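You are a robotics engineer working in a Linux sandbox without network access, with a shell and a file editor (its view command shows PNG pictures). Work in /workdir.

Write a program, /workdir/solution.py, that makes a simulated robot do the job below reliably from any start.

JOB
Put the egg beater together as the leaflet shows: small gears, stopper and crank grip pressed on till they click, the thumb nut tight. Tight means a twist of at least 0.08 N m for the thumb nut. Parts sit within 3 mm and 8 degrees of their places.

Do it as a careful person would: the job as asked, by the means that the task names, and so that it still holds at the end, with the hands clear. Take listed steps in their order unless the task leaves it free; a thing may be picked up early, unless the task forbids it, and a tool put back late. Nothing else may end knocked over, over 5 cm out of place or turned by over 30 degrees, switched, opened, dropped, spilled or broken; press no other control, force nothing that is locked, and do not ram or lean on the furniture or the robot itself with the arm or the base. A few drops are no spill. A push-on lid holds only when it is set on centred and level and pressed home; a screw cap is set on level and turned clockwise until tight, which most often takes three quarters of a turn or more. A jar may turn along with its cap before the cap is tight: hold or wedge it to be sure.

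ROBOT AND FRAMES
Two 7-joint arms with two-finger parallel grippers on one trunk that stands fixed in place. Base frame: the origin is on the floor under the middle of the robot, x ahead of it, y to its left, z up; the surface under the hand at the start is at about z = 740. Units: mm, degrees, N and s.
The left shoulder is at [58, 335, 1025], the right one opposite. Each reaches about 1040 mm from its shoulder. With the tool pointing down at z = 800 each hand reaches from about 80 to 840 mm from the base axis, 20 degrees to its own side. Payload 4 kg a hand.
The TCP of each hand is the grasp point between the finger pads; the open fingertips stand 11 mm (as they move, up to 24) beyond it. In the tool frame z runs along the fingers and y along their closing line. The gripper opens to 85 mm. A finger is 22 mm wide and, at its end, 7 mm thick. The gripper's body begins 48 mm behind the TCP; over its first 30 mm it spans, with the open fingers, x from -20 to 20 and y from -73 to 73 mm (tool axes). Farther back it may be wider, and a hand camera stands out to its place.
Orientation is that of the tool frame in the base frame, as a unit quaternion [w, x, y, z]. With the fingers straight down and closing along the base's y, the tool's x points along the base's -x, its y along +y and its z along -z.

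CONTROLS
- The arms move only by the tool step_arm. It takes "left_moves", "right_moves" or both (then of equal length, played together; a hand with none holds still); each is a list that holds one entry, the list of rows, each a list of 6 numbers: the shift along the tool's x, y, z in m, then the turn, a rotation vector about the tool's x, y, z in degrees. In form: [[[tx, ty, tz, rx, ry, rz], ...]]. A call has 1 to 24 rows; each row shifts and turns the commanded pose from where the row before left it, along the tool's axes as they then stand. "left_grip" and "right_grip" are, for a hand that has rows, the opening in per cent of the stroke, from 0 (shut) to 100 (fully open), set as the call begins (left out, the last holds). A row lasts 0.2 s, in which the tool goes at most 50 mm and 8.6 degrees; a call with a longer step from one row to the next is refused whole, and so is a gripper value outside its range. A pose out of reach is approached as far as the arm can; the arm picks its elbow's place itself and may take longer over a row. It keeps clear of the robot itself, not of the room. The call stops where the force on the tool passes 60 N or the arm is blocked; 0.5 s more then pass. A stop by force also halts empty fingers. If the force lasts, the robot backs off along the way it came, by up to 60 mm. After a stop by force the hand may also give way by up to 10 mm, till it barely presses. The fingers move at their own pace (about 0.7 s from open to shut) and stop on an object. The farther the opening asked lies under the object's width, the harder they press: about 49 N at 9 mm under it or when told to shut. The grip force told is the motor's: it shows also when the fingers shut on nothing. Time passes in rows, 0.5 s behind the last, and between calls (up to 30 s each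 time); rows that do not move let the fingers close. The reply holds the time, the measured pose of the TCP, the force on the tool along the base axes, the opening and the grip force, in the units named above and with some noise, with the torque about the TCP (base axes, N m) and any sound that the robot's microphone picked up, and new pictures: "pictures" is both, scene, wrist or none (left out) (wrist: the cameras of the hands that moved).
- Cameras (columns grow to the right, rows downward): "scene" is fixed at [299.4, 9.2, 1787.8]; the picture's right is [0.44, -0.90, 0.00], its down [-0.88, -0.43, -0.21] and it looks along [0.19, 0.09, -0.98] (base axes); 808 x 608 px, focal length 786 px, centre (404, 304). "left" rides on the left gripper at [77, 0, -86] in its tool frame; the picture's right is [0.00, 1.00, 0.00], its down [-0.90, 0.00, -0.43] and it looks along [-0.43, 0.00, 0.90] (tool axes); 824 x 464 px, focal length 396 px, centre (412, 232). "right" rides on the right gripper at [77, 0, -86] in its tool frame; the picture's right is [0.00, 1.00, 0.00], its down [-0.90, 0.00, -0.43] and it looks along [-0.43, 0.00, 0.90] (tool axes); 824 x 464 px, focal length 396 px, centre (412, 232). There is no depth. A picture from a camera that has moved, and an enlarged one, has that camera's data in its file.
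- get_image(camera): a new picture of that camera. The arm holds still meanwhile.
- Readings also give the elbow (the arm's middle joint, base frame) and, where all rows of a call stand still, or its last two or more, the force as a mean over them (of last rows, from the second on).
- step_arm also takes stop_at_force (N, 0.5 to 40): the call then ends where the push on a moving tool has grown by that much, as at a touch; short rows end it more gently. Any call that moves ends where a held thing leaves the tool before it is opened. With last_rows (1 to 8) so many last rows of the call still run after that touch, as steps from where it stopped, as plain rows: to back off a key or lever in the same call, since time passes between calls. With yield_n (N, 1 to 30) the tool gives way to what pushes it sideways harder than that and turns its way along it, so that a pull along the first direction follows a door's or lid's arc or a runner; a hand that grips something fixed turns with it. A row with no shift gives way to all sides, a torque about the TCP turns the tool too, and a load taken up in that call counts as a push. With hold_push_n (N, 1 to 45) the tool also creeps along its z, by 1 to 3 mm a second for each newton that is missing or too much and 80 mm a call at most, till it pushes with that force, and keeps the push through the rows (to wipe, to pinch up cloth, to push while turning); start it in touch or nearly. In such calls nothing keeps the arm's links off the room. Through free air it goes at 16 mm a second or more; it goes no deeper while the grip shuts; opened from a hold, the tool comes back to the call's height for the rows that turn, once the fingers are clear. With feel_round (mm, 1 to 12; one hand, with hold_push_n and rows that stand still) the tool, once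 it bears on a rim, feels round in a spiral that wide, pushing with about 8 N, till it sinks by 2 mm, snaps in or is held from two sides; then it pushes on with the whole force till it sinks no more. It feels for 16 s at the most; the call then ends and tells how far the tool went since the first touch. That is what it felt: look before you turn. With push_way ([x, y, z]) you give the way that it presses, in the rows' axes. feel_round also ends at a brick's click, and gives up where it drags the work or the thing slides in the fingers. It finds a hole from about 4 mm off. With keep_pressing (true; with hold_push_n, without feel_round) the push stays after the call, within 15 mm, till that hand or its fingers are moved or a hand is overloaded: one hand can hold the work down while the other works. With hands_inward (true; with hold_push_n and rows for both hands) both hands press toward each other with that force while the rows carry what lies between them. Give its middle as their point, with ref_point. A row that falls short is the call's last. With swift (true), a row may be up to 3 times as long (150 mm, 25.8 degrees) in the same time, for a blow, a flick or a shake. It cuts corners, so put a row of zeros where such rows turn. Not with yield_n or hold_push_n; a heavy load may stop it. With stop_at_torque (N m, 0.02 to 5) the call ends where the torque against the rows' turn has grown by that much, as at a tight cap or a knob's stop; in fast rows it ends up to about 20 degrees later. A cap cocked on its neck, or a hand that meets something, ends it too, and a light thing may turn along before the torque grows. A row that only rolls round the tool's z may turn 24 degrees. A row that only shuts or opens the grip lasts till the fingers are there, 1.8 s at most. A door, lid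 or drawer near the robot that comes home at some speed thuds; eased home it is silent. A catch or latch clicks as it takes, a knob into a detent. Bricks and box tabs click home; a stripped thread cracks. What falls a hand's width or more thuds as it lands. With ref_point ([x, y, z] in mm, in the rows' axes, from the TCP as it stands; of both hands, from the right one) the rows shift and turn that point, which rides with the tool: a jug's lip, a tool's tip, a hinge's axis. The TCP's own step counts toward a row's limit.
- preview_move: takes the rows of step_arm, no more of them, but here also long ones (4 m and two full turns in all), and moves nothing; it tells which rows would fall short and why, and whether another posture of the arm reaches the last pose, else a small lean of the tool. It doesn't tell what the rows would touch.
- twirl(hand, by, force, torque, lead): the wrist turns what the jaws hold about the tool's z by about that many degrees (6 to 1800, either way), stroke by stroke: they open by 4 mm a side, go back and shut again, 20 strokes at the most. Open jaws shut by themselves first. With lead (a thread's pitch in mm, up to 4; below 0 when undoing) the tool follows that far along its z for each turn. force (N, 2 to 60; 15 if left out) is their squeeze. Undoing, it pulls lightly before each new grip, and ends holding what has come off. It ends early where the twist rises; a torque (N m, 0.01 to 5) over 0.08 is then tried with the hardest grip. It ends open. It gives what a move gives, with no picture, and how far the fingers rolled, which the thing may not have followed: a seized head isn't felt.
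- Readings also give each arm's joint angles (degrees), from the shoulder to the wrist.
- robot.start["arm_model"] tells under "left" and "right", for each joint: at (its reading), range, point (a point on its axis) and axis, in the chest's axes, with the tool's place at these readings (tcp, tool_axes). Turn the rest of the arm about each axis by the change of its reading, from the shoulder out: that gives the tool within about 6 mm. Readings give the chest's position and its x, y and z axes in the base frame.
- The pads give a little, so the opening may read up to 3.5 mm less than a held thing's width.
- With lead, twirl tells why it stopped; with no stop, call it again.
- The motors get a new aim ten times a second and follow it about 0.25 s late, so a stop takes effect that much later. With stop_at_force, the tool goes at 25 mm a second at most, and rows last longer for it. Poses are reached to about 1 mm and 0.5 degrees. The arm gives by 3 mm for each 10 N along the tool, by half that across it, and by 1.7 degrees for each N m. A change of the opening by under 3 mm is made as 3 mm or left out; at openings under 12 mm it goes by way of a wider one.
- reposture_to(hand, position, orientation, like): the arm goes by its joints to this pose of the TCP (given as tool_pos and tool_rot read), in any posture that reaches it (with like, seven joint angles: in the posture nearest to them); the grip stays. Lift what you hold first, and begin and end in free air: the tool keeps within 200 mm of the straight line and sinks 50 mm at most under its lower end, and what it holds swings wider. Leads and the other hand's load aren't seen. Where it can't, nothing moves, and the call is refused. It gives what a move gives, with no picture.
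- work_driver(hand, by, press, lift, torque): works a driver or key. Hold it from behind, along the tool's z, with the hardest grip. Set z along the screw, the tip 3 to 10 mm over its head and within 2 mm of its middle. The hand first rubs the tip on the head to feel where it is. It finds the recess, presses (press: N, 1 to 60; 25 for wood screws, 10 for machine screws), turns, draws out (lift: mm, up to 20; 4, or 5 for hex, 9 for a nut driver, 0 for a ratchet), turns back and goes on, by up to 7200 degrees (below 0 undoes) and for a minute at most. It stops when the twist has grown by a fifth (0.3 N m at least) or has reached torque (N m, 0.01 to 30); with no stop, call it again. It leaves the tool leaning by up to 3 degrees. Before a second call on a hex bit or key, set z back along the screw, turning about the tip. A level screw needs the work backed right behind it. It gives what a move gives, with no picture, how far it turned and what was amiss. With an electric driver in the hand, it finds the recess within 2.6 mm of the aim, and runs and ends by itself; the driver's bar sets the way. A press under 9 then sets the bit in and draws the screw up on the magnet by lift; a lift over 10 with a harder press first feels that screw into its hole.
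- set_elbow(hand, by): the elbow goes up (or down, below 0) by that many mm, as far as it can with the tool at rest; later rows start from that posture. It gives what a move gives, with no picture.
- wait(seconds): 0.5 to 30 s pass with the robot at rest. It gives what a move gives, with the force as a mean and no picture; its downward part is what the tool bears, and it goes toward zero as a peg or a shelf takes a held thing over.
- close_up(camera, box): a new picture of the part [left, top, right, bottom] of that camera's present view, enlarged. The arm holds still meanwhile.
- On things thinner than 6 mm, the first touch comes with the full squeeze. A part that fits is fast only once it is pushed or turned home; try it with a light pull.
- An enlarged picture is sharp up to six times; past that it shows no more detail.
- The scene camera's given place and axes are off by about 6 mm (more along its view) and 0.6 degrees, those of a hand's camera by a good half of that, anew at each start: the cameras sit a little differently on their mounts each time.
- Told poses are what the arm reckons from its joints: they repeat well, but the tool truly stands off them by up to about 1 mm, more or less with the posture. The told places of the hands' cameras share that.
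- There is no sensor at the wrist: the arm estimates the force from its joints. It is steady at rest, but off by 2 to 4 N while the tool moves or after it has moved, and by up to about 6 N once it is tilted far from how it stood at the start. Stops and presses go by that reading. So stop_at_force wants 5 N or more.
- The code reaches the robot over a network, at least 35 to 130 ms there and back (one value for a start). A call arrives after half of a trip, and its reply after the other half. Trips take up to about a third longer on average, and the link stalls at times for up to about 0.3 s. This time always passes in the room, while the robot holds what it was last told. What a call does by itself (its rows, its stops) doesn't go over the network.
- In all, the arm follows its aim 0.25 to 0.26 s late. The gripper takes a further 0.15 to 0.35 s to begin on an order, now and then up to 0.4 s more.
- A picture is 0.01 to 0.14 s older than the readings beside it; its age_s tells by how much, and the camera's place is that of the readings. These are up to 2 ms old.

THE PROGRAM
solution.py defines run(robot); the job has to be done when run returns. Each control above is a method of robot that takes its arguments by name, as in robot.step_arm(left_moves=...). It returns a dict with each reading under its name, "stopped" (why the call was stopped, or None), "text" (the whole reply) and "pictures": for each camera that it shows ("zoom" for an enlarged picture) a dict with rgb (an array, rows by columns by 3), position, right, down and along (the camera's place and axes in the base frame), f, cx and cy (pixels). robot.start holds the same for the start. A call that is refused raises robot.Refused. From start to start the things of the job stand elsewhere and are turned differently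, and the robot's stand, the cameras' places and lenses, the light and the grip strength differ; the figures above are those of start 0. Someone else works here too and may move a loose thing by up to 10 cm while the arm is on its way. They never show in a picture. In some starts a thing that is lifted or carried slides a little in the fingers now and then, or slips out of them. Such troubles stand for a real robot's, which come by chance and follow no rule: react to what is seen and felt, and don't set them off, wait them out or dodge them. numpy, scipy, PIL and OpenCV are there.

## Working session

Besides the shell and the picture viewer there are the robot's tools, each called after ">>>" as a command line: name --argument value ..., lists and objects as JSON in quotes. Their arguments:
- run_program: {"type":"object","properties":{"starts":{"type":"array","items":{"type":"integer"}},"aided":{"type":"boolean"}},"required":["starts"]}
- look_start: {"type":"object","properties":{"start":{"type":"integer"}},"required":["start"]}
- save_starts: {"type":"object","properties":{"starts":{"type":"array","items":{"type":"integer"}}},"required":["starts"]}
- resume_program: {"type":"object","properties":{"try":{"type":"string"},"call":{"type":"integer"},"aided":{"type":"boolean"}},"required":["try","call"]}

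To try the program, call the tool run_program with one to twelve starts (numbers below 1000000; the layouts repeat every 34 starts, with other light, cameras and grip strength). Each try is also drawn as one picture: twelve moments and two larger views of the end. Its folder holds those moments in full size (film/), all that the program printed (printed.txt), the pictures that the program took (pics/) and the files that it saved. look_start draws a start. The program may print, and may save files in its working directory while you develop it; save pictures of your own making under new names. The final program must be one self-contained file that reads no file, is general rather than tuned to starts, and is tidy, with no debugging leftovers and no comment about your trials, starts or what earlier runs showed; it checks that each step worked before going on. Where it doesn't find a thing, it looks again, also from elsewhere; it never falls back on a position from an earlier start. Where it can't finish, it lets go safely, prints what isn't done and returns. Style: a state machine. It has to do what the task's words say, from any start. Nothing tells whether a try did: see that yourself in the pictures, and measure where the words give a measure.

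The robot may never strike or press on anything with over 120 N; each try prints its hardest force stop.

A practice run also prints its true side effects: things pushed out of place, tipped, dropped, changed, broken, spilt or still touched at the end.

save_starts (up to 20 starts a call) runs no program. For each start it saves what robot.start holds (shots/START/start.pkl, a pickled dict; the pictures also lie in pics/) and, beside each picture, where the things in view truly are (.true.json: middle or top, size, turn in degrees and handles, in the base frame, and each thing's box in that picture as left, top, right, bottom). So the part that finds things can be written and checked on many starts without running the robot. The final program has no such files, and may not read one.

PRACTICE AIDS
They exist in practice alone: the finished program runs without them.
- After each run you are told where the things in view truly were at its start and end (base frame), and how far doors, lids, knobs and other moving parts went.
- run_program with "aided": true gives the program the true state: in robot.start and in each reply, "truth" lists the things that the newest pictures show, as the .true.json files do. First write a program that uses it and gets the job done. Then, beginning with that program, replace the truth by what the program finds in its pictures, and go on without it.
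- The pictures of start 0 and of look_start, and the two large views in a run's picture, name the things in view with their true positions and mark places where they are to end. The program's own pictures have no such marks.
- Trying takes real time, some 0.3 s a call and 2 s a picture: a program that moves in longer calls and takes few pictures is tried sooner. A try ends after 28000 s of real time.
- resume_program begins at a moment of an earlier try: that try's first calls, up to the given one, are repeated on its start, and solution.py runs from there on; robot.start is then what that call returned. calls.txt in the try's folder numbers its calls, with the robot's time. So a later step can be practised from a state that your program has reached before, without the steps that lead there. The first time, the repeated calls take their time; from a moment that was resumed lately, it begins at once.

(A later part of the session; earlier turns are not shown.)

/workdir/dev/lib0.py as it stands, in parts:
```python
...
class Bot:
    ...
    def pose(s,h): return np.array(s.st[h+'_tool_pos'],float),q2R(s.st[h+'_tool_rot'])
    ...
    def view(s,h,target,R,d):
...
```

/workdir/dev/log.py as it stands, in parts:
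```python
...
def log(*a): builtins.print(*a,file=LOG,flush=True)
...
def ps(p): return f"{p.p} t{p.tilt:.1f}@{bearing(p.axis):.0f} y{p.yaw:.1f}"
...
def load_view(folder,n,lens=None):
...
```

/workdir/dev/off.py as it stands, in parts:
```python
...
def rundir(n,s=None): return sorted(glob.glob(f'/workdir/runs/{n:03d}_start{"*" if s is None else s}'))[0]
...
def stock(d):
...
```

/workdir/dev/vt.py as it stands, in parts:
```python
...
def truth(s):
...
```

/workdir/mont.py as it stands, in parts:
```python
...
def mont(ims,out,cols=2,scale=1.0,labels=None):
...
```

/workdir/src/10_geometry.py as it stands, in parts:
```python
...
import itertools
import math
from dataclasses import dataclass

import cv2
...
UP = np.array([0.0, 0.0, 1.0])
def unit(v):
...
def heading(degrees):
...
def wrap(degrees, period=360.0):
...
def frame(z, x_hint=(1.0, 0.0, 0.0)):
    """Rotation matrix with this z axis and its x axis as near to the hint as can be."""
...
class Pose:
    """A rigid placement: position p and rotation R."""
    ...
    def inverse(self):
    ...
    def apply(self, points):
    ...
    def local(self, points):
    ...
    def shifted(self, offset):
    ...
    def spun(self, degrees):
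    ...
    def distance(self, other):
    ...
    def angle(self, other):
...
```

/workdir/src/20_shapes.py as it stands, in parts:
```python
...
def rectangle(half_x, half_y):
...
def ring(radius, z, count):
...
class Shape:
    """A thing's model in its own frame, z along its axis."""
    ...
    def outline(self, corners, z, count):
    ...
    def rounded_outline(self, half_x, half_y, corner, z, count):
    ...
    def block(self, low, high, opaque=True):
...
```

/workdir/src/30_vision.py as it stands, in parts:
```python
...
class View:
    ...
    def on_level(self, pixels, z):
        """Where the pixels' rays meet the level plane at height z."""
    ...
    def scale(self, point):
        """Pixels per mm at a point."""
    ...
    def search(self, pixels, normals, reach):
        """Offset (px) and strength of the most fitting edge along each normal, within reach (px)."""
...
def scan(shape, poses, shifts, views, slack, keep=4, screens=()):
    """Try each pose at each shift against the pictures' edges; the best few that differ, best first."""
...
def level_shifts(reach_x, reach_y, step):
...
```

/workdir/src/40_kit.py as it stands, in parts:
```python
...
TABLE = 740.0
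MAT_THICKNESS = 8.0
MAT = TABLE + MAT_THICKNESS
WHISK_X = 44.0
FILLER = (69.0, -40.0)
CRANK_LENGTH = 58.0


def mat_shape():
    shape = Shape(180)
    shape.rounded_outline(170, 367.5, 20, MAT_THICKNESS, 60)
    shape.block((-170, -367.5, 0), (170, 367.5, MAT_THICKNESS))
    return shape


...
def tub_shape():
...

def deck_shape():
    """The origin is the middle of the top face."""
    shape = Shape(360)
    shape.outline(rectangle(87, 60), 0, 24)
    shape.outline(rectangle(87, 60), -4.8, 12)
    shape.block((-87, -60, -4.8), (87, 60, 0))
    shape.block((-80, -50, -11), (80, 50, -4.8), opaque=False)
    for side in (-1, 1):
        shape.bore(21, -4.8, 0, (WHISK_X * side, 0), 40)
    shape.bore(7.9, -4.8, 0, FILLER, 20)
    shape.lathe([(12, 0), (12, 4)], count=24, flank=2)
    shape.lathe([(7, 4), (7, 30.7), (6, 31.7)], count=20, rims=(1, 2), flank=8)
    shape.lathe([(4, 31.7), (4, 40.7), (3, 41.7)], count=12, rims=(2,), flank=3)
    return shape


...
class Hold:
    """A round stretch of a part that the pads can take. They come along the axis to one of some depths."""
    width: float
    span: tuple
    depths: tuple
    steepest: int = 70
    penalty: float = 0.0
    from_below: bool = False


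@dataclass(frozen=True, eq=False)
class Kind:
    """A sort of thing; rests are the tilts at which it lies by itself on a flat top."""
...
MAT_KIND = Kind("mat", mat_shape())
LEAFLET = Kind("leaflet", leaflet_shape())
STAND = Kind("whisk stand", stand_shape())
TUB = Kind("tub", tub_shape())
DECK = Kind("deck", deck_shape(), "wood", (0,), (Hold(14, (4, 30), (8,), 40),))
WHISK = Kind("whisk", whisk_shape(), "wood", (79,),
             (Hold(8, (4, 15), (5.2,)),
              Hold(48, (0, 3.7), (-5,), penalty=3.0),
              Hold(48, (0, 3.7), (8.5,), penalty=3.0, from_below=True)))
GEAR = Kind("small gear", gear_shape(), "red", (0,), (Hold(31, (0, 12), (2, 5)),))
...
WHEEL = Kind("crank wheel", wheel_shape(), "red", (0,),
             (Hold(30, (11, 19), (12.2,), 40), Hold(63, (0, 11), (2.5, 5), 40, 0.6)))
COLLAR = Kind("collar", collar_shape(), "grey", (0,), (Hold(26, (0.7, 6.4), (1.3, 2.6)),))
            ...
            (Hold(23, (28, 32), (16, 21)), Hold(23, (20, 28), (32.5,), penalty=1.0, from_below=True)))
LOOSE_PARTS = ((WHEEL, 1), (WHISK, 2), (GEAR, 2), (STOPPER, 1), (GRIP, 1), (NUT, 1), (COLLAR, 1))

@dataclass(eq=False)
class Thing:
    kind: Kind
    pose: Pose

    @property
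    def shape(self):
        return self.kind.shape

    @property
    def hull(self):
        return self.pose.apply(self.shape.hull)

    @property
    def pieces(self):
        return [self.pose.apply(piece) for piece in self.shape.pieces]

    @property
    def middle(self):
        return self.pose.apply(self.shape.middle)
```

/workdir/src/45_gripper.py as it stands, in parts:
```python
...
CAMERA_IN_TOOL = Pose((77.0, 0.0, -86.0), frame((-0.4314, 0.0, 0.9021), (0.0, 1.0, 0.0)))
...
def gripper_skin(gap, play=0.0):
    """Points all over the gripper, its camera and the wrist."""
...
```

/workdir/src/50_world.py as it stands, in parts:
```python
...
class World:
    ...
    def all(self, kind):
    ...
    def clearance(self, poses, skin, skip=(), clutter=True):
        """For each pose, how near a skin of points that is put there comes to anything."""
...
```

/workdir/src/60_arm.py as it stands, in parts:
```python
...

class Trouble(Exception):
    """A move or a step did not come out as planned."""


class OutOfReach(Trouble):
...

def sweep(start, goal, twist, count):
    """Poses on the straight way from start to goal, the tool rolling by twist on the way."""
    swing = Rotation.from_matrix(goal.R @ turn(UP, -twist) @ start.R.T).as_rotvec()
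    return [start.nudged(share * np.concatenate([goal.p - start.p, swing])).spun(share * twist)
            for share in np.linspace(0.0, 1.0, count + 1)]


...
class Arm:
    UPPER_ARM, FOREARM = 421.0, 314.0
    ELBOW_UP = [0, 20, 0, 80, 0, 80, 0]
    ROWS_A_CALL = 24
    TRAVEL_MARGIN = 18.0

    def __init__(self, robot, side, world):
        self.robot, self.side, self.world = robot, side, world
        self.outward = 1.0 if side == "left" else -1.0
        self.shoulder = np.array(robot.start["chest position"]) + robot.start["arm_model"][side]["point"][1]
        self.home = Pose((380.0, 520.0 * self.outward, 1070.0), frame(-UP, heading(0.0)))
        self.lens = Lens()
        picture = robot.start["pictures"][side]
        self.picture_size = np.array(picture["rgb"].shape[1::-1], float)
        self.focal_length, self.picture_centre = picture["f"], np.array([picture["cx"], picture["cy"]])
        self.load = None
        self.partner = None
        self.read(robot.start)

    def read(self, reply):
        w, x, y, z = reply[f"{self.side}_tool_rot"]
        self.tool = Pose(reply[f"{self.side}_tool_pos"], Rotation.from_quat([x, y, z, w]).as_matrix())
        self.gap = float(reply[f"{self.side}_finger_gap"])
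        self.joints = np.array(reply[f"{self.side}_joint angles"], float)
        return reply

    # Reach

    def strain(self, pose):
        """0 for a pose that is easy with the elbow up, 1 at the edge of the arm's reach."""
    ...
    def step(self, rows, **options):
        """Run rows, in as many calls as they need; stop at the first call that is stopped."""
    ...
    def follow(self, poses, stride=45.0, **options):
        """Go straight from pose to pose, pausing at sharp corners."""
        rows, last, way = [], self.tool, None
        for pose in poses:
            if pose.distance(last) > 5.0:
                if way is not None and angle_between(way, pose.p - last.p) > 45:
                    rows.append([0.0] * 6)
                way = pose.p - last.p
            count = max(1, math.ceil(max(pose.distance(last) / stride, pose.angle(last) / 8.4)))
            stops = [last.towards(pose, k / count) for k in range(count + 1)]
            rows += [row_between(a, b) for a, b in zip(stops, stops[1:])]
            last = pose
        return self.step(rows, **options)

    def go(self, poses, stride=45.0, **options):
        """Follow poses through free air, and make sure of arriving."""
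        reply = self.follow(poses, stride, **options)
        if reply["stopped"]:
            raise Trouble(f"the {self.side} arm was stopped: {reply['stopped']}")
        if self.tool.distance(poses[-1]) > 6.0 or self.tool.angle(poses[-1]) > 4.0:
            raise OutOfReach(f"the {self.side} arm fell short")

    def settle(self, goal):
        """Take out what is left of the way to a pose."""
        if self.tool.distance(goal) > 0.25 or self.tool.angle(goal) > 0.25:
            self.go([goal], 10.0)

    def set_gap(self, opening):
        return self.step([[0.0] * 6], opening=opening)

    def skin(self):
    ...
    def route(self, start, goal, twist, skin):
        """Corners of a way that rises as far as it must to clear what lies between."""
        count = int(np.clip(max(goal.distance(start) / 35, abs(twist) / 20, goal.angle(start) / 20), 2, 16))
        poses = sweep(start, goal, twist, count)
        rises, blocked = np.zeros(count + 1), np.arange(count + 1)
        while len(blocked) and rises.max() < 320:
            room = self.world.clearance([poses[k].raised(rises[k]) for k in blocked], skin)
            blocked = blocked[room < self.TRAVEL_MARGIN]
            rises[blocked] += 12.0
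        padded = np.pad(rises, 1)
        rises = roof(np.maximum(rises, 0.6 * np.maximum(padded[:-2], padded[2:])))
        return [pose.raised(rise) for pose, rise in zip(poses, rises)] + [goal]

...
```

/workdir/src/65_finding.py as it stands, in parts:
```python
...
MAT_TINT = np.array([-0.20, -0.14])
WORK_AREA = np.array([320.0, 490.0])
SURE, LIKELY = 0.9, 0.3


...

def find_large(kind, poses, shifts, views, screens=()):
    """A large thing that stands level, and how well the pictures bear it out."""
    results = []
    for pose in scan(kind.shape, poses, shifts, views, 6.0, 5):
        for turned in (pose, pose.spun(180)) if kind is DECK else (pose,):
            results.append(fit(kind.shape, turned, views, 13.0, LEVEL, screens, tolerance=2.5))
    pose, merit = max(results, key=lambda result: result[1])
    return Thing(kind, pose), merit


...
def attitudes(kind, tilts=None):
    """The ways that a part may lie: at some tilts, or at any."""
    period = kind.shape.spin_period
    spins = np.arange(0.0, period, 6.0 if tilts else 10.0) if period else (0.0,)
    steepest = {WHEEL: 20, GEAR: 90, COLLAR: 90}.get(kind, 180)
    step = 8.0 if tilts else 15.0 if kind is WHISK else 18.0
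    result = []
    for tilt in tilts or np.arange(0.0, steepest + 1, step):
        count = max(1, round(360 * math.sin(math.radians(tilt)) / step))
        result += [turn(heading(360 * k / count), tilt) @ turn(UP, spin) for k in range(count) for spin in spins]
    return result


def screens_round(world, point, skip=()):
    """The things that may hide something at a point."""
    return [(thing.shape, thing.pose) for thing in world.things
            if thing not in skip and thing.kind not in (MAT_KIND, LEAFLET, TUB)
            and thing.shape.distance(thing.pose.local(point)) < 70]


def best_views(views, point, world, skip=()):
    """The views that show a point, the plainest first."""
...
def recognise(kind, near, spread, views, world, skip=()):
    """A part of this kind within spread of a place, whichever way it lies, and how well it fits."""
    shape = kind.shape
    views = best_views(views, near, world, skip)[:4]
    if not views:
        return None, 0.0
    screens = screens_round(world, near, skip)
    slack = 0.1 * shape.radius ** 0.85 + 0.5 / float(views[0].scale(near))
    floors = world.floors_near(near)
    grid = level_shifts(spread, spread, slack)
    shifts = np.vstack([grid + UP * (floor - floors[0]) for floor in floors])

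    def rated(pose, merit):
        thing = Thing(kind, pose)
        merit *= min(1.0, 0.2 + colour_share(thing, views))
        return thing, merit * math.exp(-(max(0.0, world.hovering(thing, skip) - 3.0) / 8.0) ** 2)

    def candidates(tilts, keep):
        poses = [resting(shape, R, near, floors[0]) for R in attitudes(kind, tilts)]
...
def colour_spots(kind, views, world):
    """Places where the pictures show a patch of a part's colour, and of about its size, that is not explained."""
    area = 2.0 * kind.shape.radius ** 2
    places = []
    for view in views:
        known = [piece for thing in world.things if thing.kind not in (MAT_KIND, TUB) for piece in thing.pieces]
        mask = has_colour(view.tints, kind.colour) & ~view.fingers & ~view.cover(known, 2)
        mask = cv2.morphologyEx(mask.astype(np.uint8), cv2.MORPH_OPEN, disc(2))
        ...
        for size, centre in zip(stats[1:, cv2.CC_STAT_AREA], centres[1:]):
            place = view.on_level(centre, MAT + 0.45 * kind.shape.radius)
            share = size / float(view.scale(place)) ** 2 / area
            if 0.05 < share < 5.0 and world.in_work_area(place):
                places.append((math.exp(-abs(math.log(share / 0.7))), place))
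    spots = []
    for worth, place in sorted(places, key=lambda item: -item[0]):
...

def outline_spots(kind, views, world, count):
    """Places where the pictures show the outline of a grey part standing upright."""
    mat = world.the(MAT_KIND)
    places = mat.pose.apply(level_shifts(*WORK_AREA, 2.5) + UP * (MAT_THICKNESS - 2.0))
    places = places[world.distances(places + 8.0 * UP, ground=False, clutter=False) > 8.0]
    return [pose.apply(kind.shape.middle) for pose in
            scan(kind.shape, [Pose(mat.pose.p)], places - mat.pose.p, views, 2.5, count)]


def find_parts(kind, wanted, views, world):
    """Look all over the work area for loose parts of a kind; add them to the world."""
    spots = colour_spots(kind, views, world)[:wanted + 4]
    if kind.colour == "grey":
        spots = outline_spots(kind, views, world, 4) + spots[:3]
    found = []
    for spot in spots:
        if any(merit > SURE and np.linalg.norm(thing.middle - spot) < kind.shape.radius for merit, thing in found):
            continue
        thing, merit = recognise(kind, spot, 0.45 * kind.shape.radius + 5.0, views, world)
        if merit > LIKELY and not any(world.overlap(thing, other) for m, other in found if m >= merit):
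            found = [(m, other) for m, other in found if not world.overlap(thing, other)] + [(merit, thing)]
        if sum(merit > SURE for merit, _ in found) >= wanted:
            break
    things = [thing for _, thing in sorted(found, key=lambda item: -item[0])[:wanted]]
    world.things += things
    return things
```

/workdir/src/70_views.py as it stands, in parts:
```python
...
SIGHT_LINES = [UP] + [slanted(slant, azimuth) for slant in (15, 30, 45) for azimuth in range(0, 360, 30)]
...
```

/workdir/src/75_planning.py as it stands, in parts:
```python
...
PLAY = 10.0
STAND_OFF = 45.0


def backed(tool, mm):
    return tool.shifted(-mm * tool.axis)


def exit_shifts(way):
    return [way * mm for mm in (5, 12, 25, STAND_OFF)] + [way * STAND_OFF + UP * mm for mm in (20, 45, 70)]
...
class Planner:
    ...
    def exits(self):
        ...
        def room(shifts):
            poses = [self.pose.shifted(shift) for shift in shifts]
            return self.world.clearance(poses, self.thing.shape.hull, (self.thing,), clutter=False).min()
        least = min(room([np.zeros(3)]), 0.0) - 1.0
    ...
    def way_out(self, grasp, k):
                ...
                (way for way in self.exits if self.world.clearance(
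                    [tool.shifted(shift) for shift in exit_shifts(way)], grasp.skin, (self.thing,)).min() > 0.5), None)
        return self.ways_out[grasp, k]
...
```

```bash
cd /workdir
grep -n -i "whisk\|Trace\|Error\|OutOf" runs/014_start16/log.txt | cut -c1-200 | tail -12; cat > /tmp/a.py <<'E'
exec(open('/workdir/dev/off.py').read())
job=stock(rundir(14,16)); w=job.world
for t in w.things: print(t.kind.name,ps(t.pose))
th=[t for t in w.all(WHISK) if t.pose.p[0]>780][0]
for arm in job.arms:
    n=0;ok=0
    for back in SIGHT_LINES:
        for roll in range(0,360,30):
            camera=Pose(th.middle+220*back,frame(-back,heading(roll))); tool=camera@CAMERA_IN_TOOL.inverse()
            if arm.strain(tool)<.95:
                n+=1; ok+=w.clearance([tool],gripper_skin(85))[0]>18
    print(arm.side,n,ok)
E
python3 /tmp/a.py
```

```text
7:   large whisk stand 0.88 [ 716.19 -362.38  748.  ] t0.0@97 y91.6
12:   fit whisk stand v[9, 10, 11, 12, 13, 14, 15] L [ 716.87 -363.19  748.  ] t0.0@98 y91.3 d[ 0.68 -0.81  0.  ] a0.4 ok 0.39
21:('whisk', {'name': 'whisk head', 'centre': [742.0, -194.0, 767.0], 'size': [48.0, 48.0, 78.0], 'yaw': -127.0, 'tilt': 79, 'foot_top_z': [727.0, 808.0]}, [31, 32])
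24:('whisk', {'name': 'whisk head', 'centre': [829.0, -327.0, 776.0], 'size': [48.0, 48.0, 78.0], 'yaw': 72.0, 'tilt': 139, 'foot_top_z': [728.0, 824.0]}, [35, 36])
mat [ 612.59 -130.49  740.  ] t0.0@98 y0.9
leaflet [ 783.74 -147.59  740.  ] t0.0@-123 y0.8
whisk stand [ 718.15 -364.28  748.  ] t0.0@0 y91.1
deck [729.32 163.49 759.  ] t0.0@0 y-91.1
tub [ 642.04 -129.21  748.  ] t0.0@95 y90.7Traceback (most recent call last):
  File "/tmp/a.py", line 4, in <module>
    th=[t for t in w.all(WHISK) if t.pose.p[0]>780][0]
       ~~~~~~~~~~~~~~~~~~~~~~~~~~~~~~~~~~~~~~~~~~~~^^^
IndexError: list index out of range
```

```bash
cd /workdir && cat > /tmp/a.py <<'E'
exec(open('/workdir/dev/off.py').read())
d=rundir(14,16)
ims=[cv2.imread(f'/workdir/shots/{s}/pics/000_scene.png')[...,::-1] for s in (16,4)]+[load_view(d,n).rgb for n in (35,36)]
mont(ims,'/workdir/v/a.png',2,0.9)
for s in (16,4): print([(t['name'],t['centre'],t['yaw'],t.get('tilt')) for t in truth(s) if any(k in t['name'] for k in('whisk','leaf','board'))])
E
python3 /tmp/a.py
```

```text
[('whisk head', [742.0, -194.0, 767.0], -127.0, 79), ('whisk head', [829.0, -327.0, 776.0], 72.0, 139), ('whisk stand', [719.0, -363.0, 782.0], -89.0, 0), ('egg beater board', [615.0, -130.0, 744.0], -89.0, 0)]
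[('whisk head', [475.0, -305.0, 767.0], -77.0, 79), ('whisk head', [856.0, -353.0, 776.0], 128.0, 150), ('whisk stand', [663.0, -253.0, 782.0], -91.0, 0), ('egg beater board', [568.0, -16.0, 744.0], -91.0, 0)]
```

View /workdir/v/a.png

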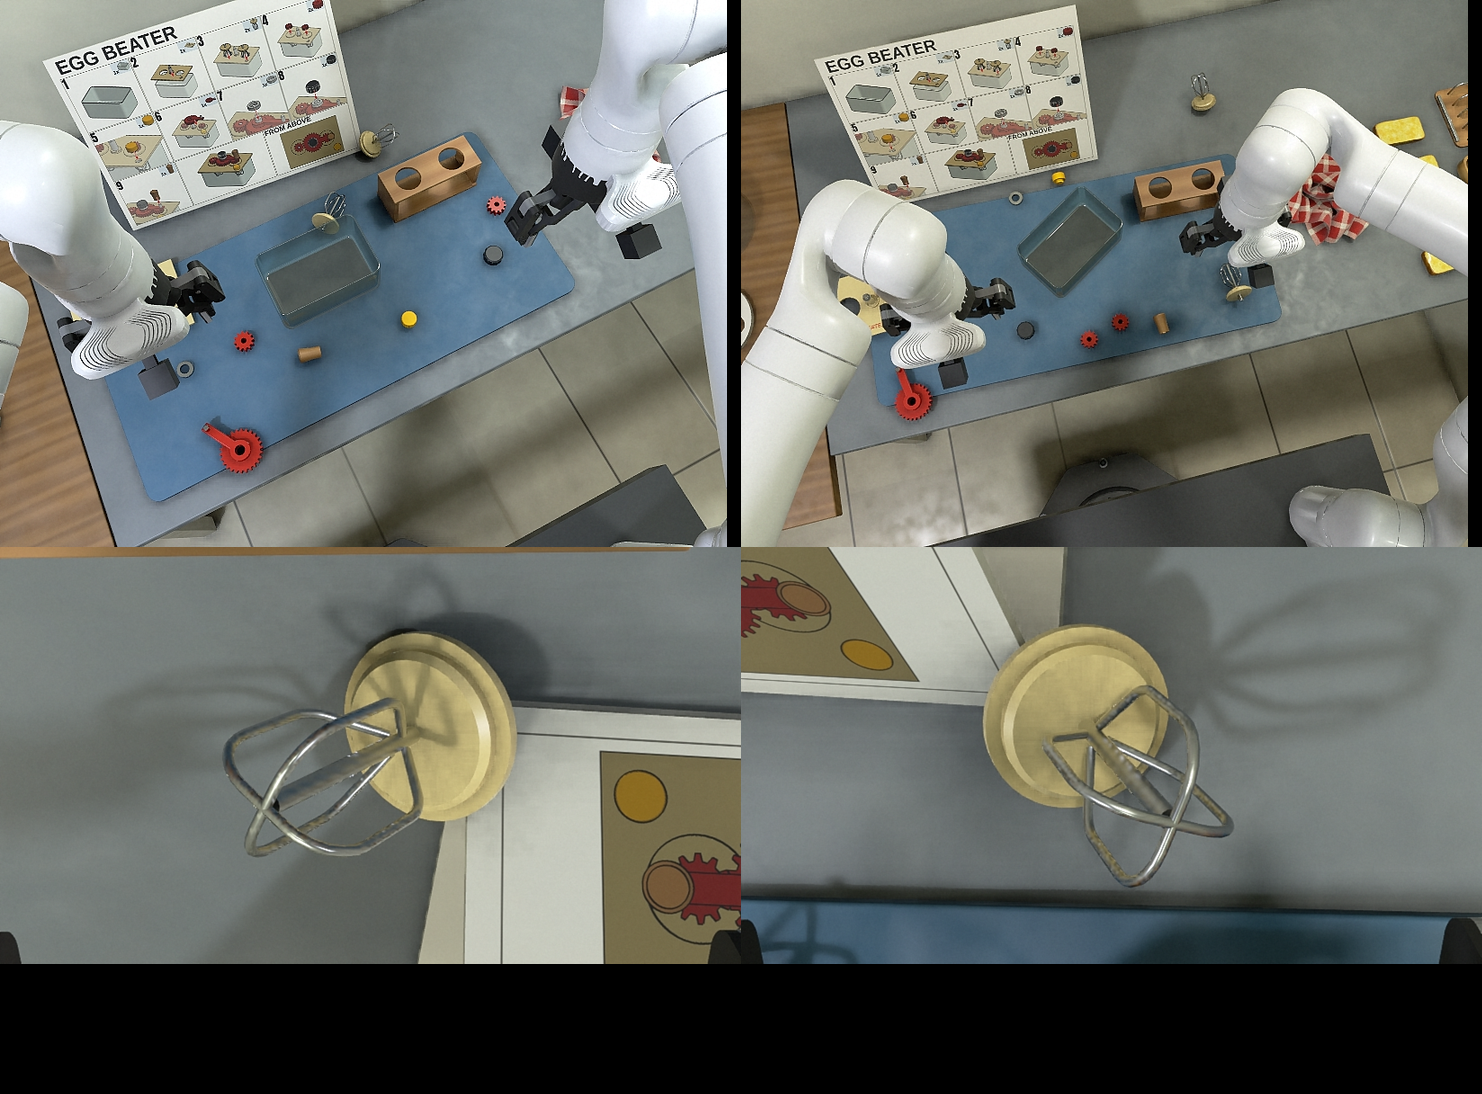

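```bash
cd /workdir && cat > /tmp/a.py <<'E'
exec(open('/workdir/dev/off.py').read())
kit=('tub','gear','whisk','crank','collar','nut','stopper','board','leaflet')
rows=[];L=[]
for s in range(34):
    T=truth(s); m=[t for t in T if 'board' in t['name']][0]; M=Pose(m['centre']).spun(m['yaw']+90)
    best=[]
    for t in T:
        if any(k in t['name'] for k in kit):
            if 'leaflet' in t['name']: L.append((s,M.local(t['centre'])[:2].round().tolist(),round(wrap(t['yaw']-m['yaw']))))
            continue
        if abs(t['centre'][2]-760)>80: continue
        P=np.array(t['corners']) if 'corners' in t else Pose(t['centre']).spun(t.get('yaw',0)).apply(np.c_[rectangle(*np.array(t['size'][:2])/2),np.zeros(4)])
        q=M.local(P); best.append((round(np.abs(q[:,1]).min()),t['name'][:10],round(t['foot_top_z'][1]-740) if 'foot_top_z' in t else '?'))
    far=max(abs(M.local(t['centre'])[1]) for t in T if any(k in t['name'] for k in kit[:7]))
    rows.append(f"{s}:{sorted(best)[:1]} {far:.0f}")
print('; '.join(rows)); print(L)
E
python3 /tmp/a.py
```

```text
0:[] 298; 1:[(509, 'egg carrie', 60)] 324; 2:[(449, 'red napkin', '?')] 358; 3:[(381, 'red napkin', '?')] 326; 4:[(407, 'red napkin', '?')] 350; 5:[] 347; 6:[] 323; 7:[] 350; 8:[] 327; 9:[] 313; 10:[(436, 'red napkin', '?')] 347; 11:[(432, 'red napkin', '?')] 364; 12:[] 328; 13:[] 391; 14:[] 272; 15:[] 357; 16:[] 321; 17:[(381, 'red napkin', '?')] 335; 18:[(461, 'red napkin', '?')] 412; 19:[(410, 'red napkin', '?')] 351; 20:[(413, 'red napkin', '?')] 363; 21:[(539, 'egg carrie', 60)] 309; 22:[(463, 'red napkin', '?')] 457; 23:[(433, 'red napkin', '?')] 323; 24:[] 355; 25:[(384, 'red napkin', '?')] 372; 26:[] 271; 27:[(380, 'red napkin', '?')] 311; 28:[(413, 'red napkin', '?')] 371; 29:[(427, 'red napkin', '?')] 289;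 30:[] 340; 31:[(428, 'red napkin', '?')] 276; 32:[] 242; 33:[] 318
[(1, [327.0, 32.0], -6), (3, [301.0, 61.0], 0), (6, [335.0, -22.0], 4), (9, [364.0, -57.0], 2), (10, [344.0, 60.0], 9), (12, [325.0, 157.0], 3), (14, [333.0, 126.0], 1), (21, [345.0, 12.0], 4), (23, [328.0, -108.0], 0), (25, [335.0, 111.0], -4), (29, [339.0, 73.0], 5), (31, [344.0, 52.0], -6)]
```

```bash
cd /workdir && cat > /tmp/a.py <<'E'
exec(open('/workdir/dev/off.py').read())
for d in sorted(glob.glob('/workdir/runs/01[46]_*')):
    V=[load_view(d,n) for n in range(1,9)]
    T={t['name']:t for v in V for t in (v.truth or [])}
    m=T['egg beater board']; mat=Pose((*m['centre'][:2],TABLE)).spun(m['yaw']+90)
    l=T.get('egg beater leaflet'); L=Pose((*l['centre'][:2],TABLE)).spun(l['yaw']+90)@Pose((-95.5,0,0))
    out=[]
    for views in (V[:2],V):
        poses = [(mat @ Pose((240, 0, 0))).spun(a) for a in range(-14, 15, 2)]
        th,merit=find_large(LEAFLET,poses,level_shifts(56,220,7),views)
        out.append(f"{L.local(th.pose.p)[:2].round()} {wrap(th.pose.yaw-L.yaw):.0f} {merit:.2f}")
    print(d[-11:],out)
E
python3 /tmp/a.py
```

```text
014_start10 ['[-1.  7.] -0 0.89', '[-2.  5.] -0 0.83']
014_start15 ['[ 0. -8.] -0 0.92', '[  1. -10.] -0 0.90']
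014_start16 ['[ -61. -152.] 5 0.82', '[-3. -0.] -0 0.95']
014_start17 ['[ 4. -3.] 0 0.99', '[ 4. -3.] 0 0.84']
014_start18 ['[-89. -68.] -4 0.82', '[-1.  1.] 0 0.67']
014_start25 ['[-0.  2.] -0 0.88', '[-1. -0.] -0 0.79']
014_start26 ['[2. 2.] -0 1.00', '[1. 3.] -0 0.93']
014_start30 ['[-6. -7.] 0 1.00', '[-6. -7.] 0 0.72']
014_start31 ['[-1. -1.] -0 1.00', '[-1. -1.] -0 1.00']
/014_start4 ['[1. 8.] -0 1.00', '[2. 8.] -0 0.88']
014_start45 ['[-60.  56.] 16 0.46', '[1. 6.] -0 0.69']
/014_start5 ['[ 1. -0.] 0 0.92', '[ 1. -1.] 0 0.80']
/016_start3 ['[-5. -0.] 0 0.93', '[-5. -0.] 0 0.71']
/016_start8 ['[9. 6.] -0 0.95', '[ 9. -2.] -0 0.78']
```

```bash
cd /workdir && cp -r src /tmp/src_ctx3 && python3 - <<'E'
import re
def sub(path, old, new, count=1):
    s=open(path).read(); assert old in s, (path, old[:60]); open(path,'w').write(s.replace(old,new,count))

# ---- kit
sub('src/40_kit.py','''LOOSE_PARTS = ((WHEEL, 1),''','''LOOSE_PARTS = ((DECK, 1), (WHEEL, 1),''')
sub('src/40_kit.py','''class Thing:
    kind: Kind
    pose: Pose
''','''class Thing:
    kind: Kind
    pose: Pose
    built_in: bool = False
''')
sub('src/40_kit.py','''CRANK_LENGTH = 58.0
''','''CRANK_LENGTH = 58.0
DECK_OVER_TUB = 85.0
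THREAD_PITCH = 1.25
''')
sub('src/40_kit.py','''def deck_shape():
    """The origin is the middle of the top face."""
    shape = Shape(360)
    shape.outline(rectangle(87, 60), 0, 24)
    shape.outline(rectangle(87, 60), -4.8, 12)
    shape.block((-87, -60, -4.8), (87, 60, 0))
''','''def plate_shape():
    """The deck's bare plate, which shows whatever is built on it. The origin is the middle of the top face."""
    shape = Shape(360)
    shape.outline(rectangle(87, 60), 0, 24)
    shape.outline(rectangle(87, 60), -4.8, 12)
    shape.block((-87, -60, -4.8), (87, 60, 0))
    return shape


def deck_shape():
    shape = plate_shape()
''')
sub('src/40_kit.py','''TUB = Kind("tub", tub_shape())
''','''TUB = Kind("tub", tub_shape())
PLATE = Kind("deck plate", plate_shape())
''')
sub('src/40_kit.py','''    penalty: float = 0.0
    from_below: bool = False
''','''    penalty: float = 0.0
    from_below: bool = False

    def fills(self, gap):
        return self.width - 7.0 < gap < self.width + 3.0
''')
E
cat > src/50_world.py <<'E'


# ---------------------------------------------------------------------------
# What is known to be on the table, and how near the gripper comes to it
# ---------------------------------------------------------------------------

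WORK_AREA = np.array([330.0, 490.0])


class World:
    FAR = 30.0

    def __init__(self):
        self.things = []

    def all(self, kind):
        return [thing for thing in self.things if thing.kind is kind]

    def the(self, kind):
        return next(iter(self.all(kind)), None)

    @staticmethod
    @contextlib.contextmanager
    def supposing(thing, pose):
        real, thing.pose = thing.pose, pose
        try:
            yield
        finally:
            thing.pose = real

    def on_mat(self, points):
        return self.the(MAT_KIND).pose.local(points)

    def in_work_area(self, point):
        return bool(np.all(np.abs(self.on_mat(point)[:2]) < WORK_AREA))

    def floor(self, points):
        """The height of the mat or the table under each point."""
        return np.where(np.all(np.abs(self.on_mat(points)[..., :2]) < MAT_HALF, axis=-1), MAT, TABLE)

    def shelf(self, point):
        """The height of the work's top if a point is over it, else None."""
        tub = self.the(TUB)
        if tub is not None and np.all(np.abs(tub.pose.local(point)[:2]) < (90, 63)):
            return MAT + DECK_OVER_TUB
        return None

    def floors_near(self, point):
        """The heights at which a part may rest near a point."""
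        return sorted({*self.floor(point + ring(35.0, 0.0, 12)), self.shelf(point)} - {None})

    def trespass(self, points, near):
        """How deep points dip into the room beyond the mat's ends, where cloths and dishes lie, save near a place."""
        beyond = np.abs(self.on_mat(points)[:, 1]) - MAT_HALF[1] - 12.0
        depth = np.minimum(beyond, TABLE + 55.0 - points[:, 2])
        return float(np.max(depth[np.linalg.norm(points - near, axis=1) > 45.0], initial=0.0))

    def hovering(self, thing, skip=()):
        """How far a thing is from resting on anything, or how deep it is sunk in."""
        return abs(float(self.distances(thing.hull, (thing, *skip)).min()))

    @staticmethod
    def overlap(a, b):
        return b.shape.distance(b.pose.local(a.pose.apply(a.shape.core))).min() < 0.0

    def distances(self, points, skip=(), ground=True):
        """Distance (up to FAR) from each point to the nearest thing."""
        nearest = np.full(len(points), self.FAR)
        if ground:
            nearest = np.minimum(nearest, points[:, 2] - TABLE)
        for thing in self.things:
            if thing in skip or (thing.kind is MAT_KIND and not ground):
                continue
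            hull = thing.hull
            low, high = hull.min(axis=0) - self.FAR, hull.max(axis=0) + self.FAR
            near = np.flatnonzero(points[:, 2] < high[2])
            near = near[np.all((points[near] > low) & (points[near] < high), axis=1)]
            nearest[near] = np.minimum(nearest[near], thing.shape.distance(thing.pose.local(points[near])))
        return nearest

    def clearance(self, poses, skin, skip=()):
        """For each pose, how near a skin of points that is put there comes to anything."""
        result = []
        for first in range(0, len(poses), 100):
            points = np.concatenate([pose.apply(skin) for pose in poses[first:first + 100]])
            result.append(self.distances(points, skip).reshape(-1, len(skin)).min(axis=1))
        return np.concatenate(result) if result else np.zeros(0)

    def in_sight(self, points, eye, skip=()):
        """The share of the points that nothing hides from an eye there."""
        steps = np.arange(6.0, 170.0, 3.0)[:, None]
        trails = points[:, None] + steps * unit(eye - points)[:, None]
        free = self.distances(trails.reshape(-1, 3), skip, ground=False).reshape(len(points), -1) > 0.5
        return float(free.all(axis=1).mean())

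    def screens(self, point, skip=()):
        """The things that may hide something at a point."""
        return [(thing.shape, thing.pose) for thing in self.things
                if thing not in skip and thing.kind not in (MAT_KIND, LEAFLET, TUB)
                and thing.shape.distance(thing.pose.local(point)) < 70]
E
python3 - <<'E'
def sub(path, old, new, count=1):
    path='/workdir/'+path
    s=open(path).read(); assert old in s, (path, old[:60]); open(path,'w').write(s.replace(old,new,count))
sub('src/40_kit.py','''MAT = TABLE + MAT_THICKNESS
''','''MAT = TABLE + MAT_THICKNESS
MAT_HALF = np.array([170.0, 367.5])
''')
sub('src/40_kit.py','''    shape.rounded_outline(170, 367.5, 20, MAT_THICKNESS, 60)
    shape.block((-170, -367.5, 0), (170, 367.5, MAT_THICKNESS))''','''    shape.rounded_outline(*MAT_HALF, 20, MAT_THICKNESS, 60)
    shape.block((*-MAT_HALF, 0), (*MAT_HALF, MAT_THICKNESS))''')

# ---- arm
sub('src/60_arm.py','''    TRAVEL_MARGIN = 18.0
''','''    TRAVEL_MARGIN = 18.0
    LOWEST_FLIGHT = MAT + 62.0
''')
sub('src/60_arm.py','''        self.partner = None
        self.read(robot.start)''','''        self.partner = None
        self.heard_click = False
        self.read(robot.start)''')
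sub('src/60_arm.py','''        self.joints = np.array(reply[f"{self.side}_joint angles"], float)
''','''        self.joints = np.array(reply[f"{self.side}_joint angles"], float)
        self.twist = float(reply[f"{self.side}_moment"][2])
        self.heard_click |= bool(re.search(r"heard:.*(snap|click)", reply.get("text", "")))
''')
sub('src/10_geometry.py','import math\n','import math\nimport re\n')
sub('src/60_arm.py','''        reply = self.follow(poses, stride, **options)
        if reply["stopped"]:
            raise Trouble(f"the {self.side} arm was stopped: {reply['stopped']}")
        if self.tool.distance(poses[-1]) > 6.0 or self.tool.angle(poses[-1]) > 4.0:
            raise OutOfReach(f"the {self.side} arm fell short")

    def settle(self, goal):
        """Take out what is left of the way to a pose."""
        if self.tool.distance(goal) > 0.25 or self.tool.angle(goal) > 0.25:
            self.go([goal], 10.0)

    def set_gap(self, opening):
        return self.step([[0.0] * 6], opening=opening)
''','''        for path in (poses, poses[-1:]):
            stopped = self.follow(path, stride, **options)["stopped"]
            if stopped:
                raise Trouble(f"the {self.side} arm was {stopped}")
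            if self.tool.distance(poses[-1]) < 6.0 and self.tool.angle(poses[-1]) < 4.0:
                return
            if self.tool.distance(poses[-1]) > 25.0 or self.tool.angle(poses[-1]) > 10.0:
                break
        raise OutOfReach(f"the {self.side} arm fell short")

    def settle(self, goal):
        """Take out what is left of the way to a pose."""
        for _ in range(3):
            if self.tool.distance(goal) > 0.3 or self.tool.angle(goal) > 0.3:
                self.go([goal], 10.0)

    def touch(self, goal, stride, force):
        """Go slowly towards a pose till something pushes back; tell whether it did."""
        return bool(self.follow([goal], stride, stop_at_force=force)["stopped"])

    def bear_down(self, rows, force, **options):
        """Run rows while the tool pushes straight down."""
        return self.step(rows, hold_push_n=force, push_way=(self.tool.R.T @ -UP).tolist(), **options)

    def set_gap(self, opening):
        self.step([STILL], opening=opening)

    def withdraw(self):
        self.follow([backed(self.tool, STAND_OFF)], 10.0)
''')
sub('src/60_arm.py','rows.append([0.0] * 6)','rows.append(STILL)')
sub('src/60_arm.py','''class Trouble(Exception):''','''STILL = [0.0] * 6
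STAND_OFF = 45.0


class Trouble(Exception):''')
sub('src/60_arm.py','''def sweep(start, goal, twist, count):''','''def backed(tool, mm):
    return tool.shifted(-mm * tool.axis)


def sweep(start, goal, twist, count):''')
sub('src/60_arm.py','''        rises, blocked = np.zeros(count + 1), np.arange(count + 1)
''','''        rises = np.array([max(0.0, self.LOWEST_FLIGHT - pose.apply(skin)[:, 2].min()) for pose in poses])
        blocked = np.arange(count + 1)
''')

# ---- finding
sub('src/65_finding.py','''WORK_AREA = np.array([320.0, 490.0])
SURE, LIKELY = 0.9, 0.3
''','''SURE, PLAIN, LIKELY = 0.88, 0.5, 0.3
''')
sub('src/65_finding.py','''def screens_round(world, point, skip=()):
    """The things that may hide something at a point."""
    return [(thing.shape, thing.pose) for thing in world.things
            if thing not in skip and thing.kind not in (MAT_KIND, LEAFLET, TUB)
            and thing.shape.distance(thing.pose.local(point)) < 70]


''','')
sub('src/65_finding.py','screens = screens_round(world, near, skip)','screens = world.screens(near, skip)')
sub('src/65_finding.py','{WHEEL: 20, GEAR: 90, COLLAR: 90}','{DECK: 40, WHEEL: 40, GEAR: 90, COLLAR: 90}')
sub('src/65_finding.py','''def find_large(kind, poses, shifts, views, screens=()):''','''def find_large(kind, poses, shifts, views):''')
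sub('src/65_finding.py','LEVEL, screens, tolerance=2.5))','LEVEL, tolerance=2.5))')
sub('src/65_finding.py','''    floors = world.floors_near(near)
''','''    floors = world.floors_near(near)
    floors += [z for z in (thing.hull[:, 2].min() for thing in skip) if np.abs(np.subtract(floors, z)).min() > 3.0]
''')
sub('src/65_finding.py','''    """A part of this kind within spread of a place, whichever way it lies, and how well it fits."""''',
'''    """A part of this kind within spread of a place, whichever way it lies, and how well it fits.

    skip holds the part as it was thought to lie, if it has been seen before.
    """''')
sub('src/65_finding.py','''            place = view.on_level(centre, MAT + 0.45 * kind.shape.radius)
            share = size / float(view.scale(place)) ** 2 / area
            if 0.05 < share < 5.0 and world.in_work_area(place):
                places.append((math.exp(-abs(math.log(share / 0.7))), place))
''','''            low, high = (view.on_level(centre, z + lift) for z in (MAT, MAT + DECK_OVER_TUB))
            place = high if covered and world.shelf(high) else low
            share = size / float(view.scale(place)) ** 2 / area
            if 0.05 < share < 5.0 and world.in_work_area(place):
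                places.append((math.exp(-abs(math.log(share / 0.7))), place))
''')
sub('src/65_finding.py','''    area = 2.0 * kind.shape.radius ** 2
    places = []
''','''    area, lift = 2.0 * kind.shape.radius ** 2, min(0.45 * kind.shape.radius, 22.0)
    covered = any(deck.built_in for deck in world.all(DECK))
    places = []
''')
s=open('/workdir/src/65_finding.py').read()
s=s[:s.index('def outline_spots')]+'''def outline_spots(kind, views, world, count):
    """Places where the pictures show the outline of a grey part standing upright."""
    mat = world.the(MAT_KIND)
    places = mat.pose.apply(level_shifts(*WORK_AREA, 2.5) + UP * (MAT_THICKNESS - 2.0))
    places = places[world.distances(places + 8.0 * UP, ground=False) > 8.0]
    for deck in world.all(DECK):
        places = np.vstack([places, deck.pose.apply(level_shifts(87, 60, 2.5))])
    return [pose.apply(kind.shape.middle) for pose in
            scan(kind.shape, [Pose(mat.pose.p)], places - mat.pose.p, views, 2.5, count)]


def find_parts(kind, wanted, views, world, phantoms=()):
    """Look all over the work area for loose parts of a kind, but not where phantoms were; each with its merit."""
    spots = colour_spots(kind, views, world)[:wanted + 4 + len(phantoms)]
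    if kind.colour == "grey":
        spots = outline_spots(kind, views, world, 4 + len(phantoms)) + spots[:3]
    found = []
    for spot in spots:
        if any(merit > SURE and np.linalg.norm(thing.middle - spot) < kind.shape.radius for thing, merit in found):
            continue
        thing, merit = recognise(kind, spot, 0.45 * kind.shape.radius + 5.0, views, world)
        if merit < LIKELY or any(world.overlap(thing, other) for other in (*phantoms, *world.all(kind))):
            continue
        if not any(world.overlap(thing, other) for other, m in found if m >= merit):
            found = [(other, m) for other, m in found if not world.overlap(thing, other)] + [(thing, merit)]
        if sum(merit > SURE for _, merit in found) >= wanted:
            break
    return sorted(found, key=lambda item: -item[1])[:wanted]
'''
open('/workdir/src/65_finding.py','w').write(s)

# ---- planning
sub('src/75_planning.py','''STAND_OFF = 45.0


def backed(tool, mm):
    return tool.shifted(-mm * tool.axis)
''','')
sub('src/75_planning.py',', (self.thing,), clutter=False)',', (self.thing,))')
E
grep -n "clutter" src/*.py
```

```text
(no output)
```

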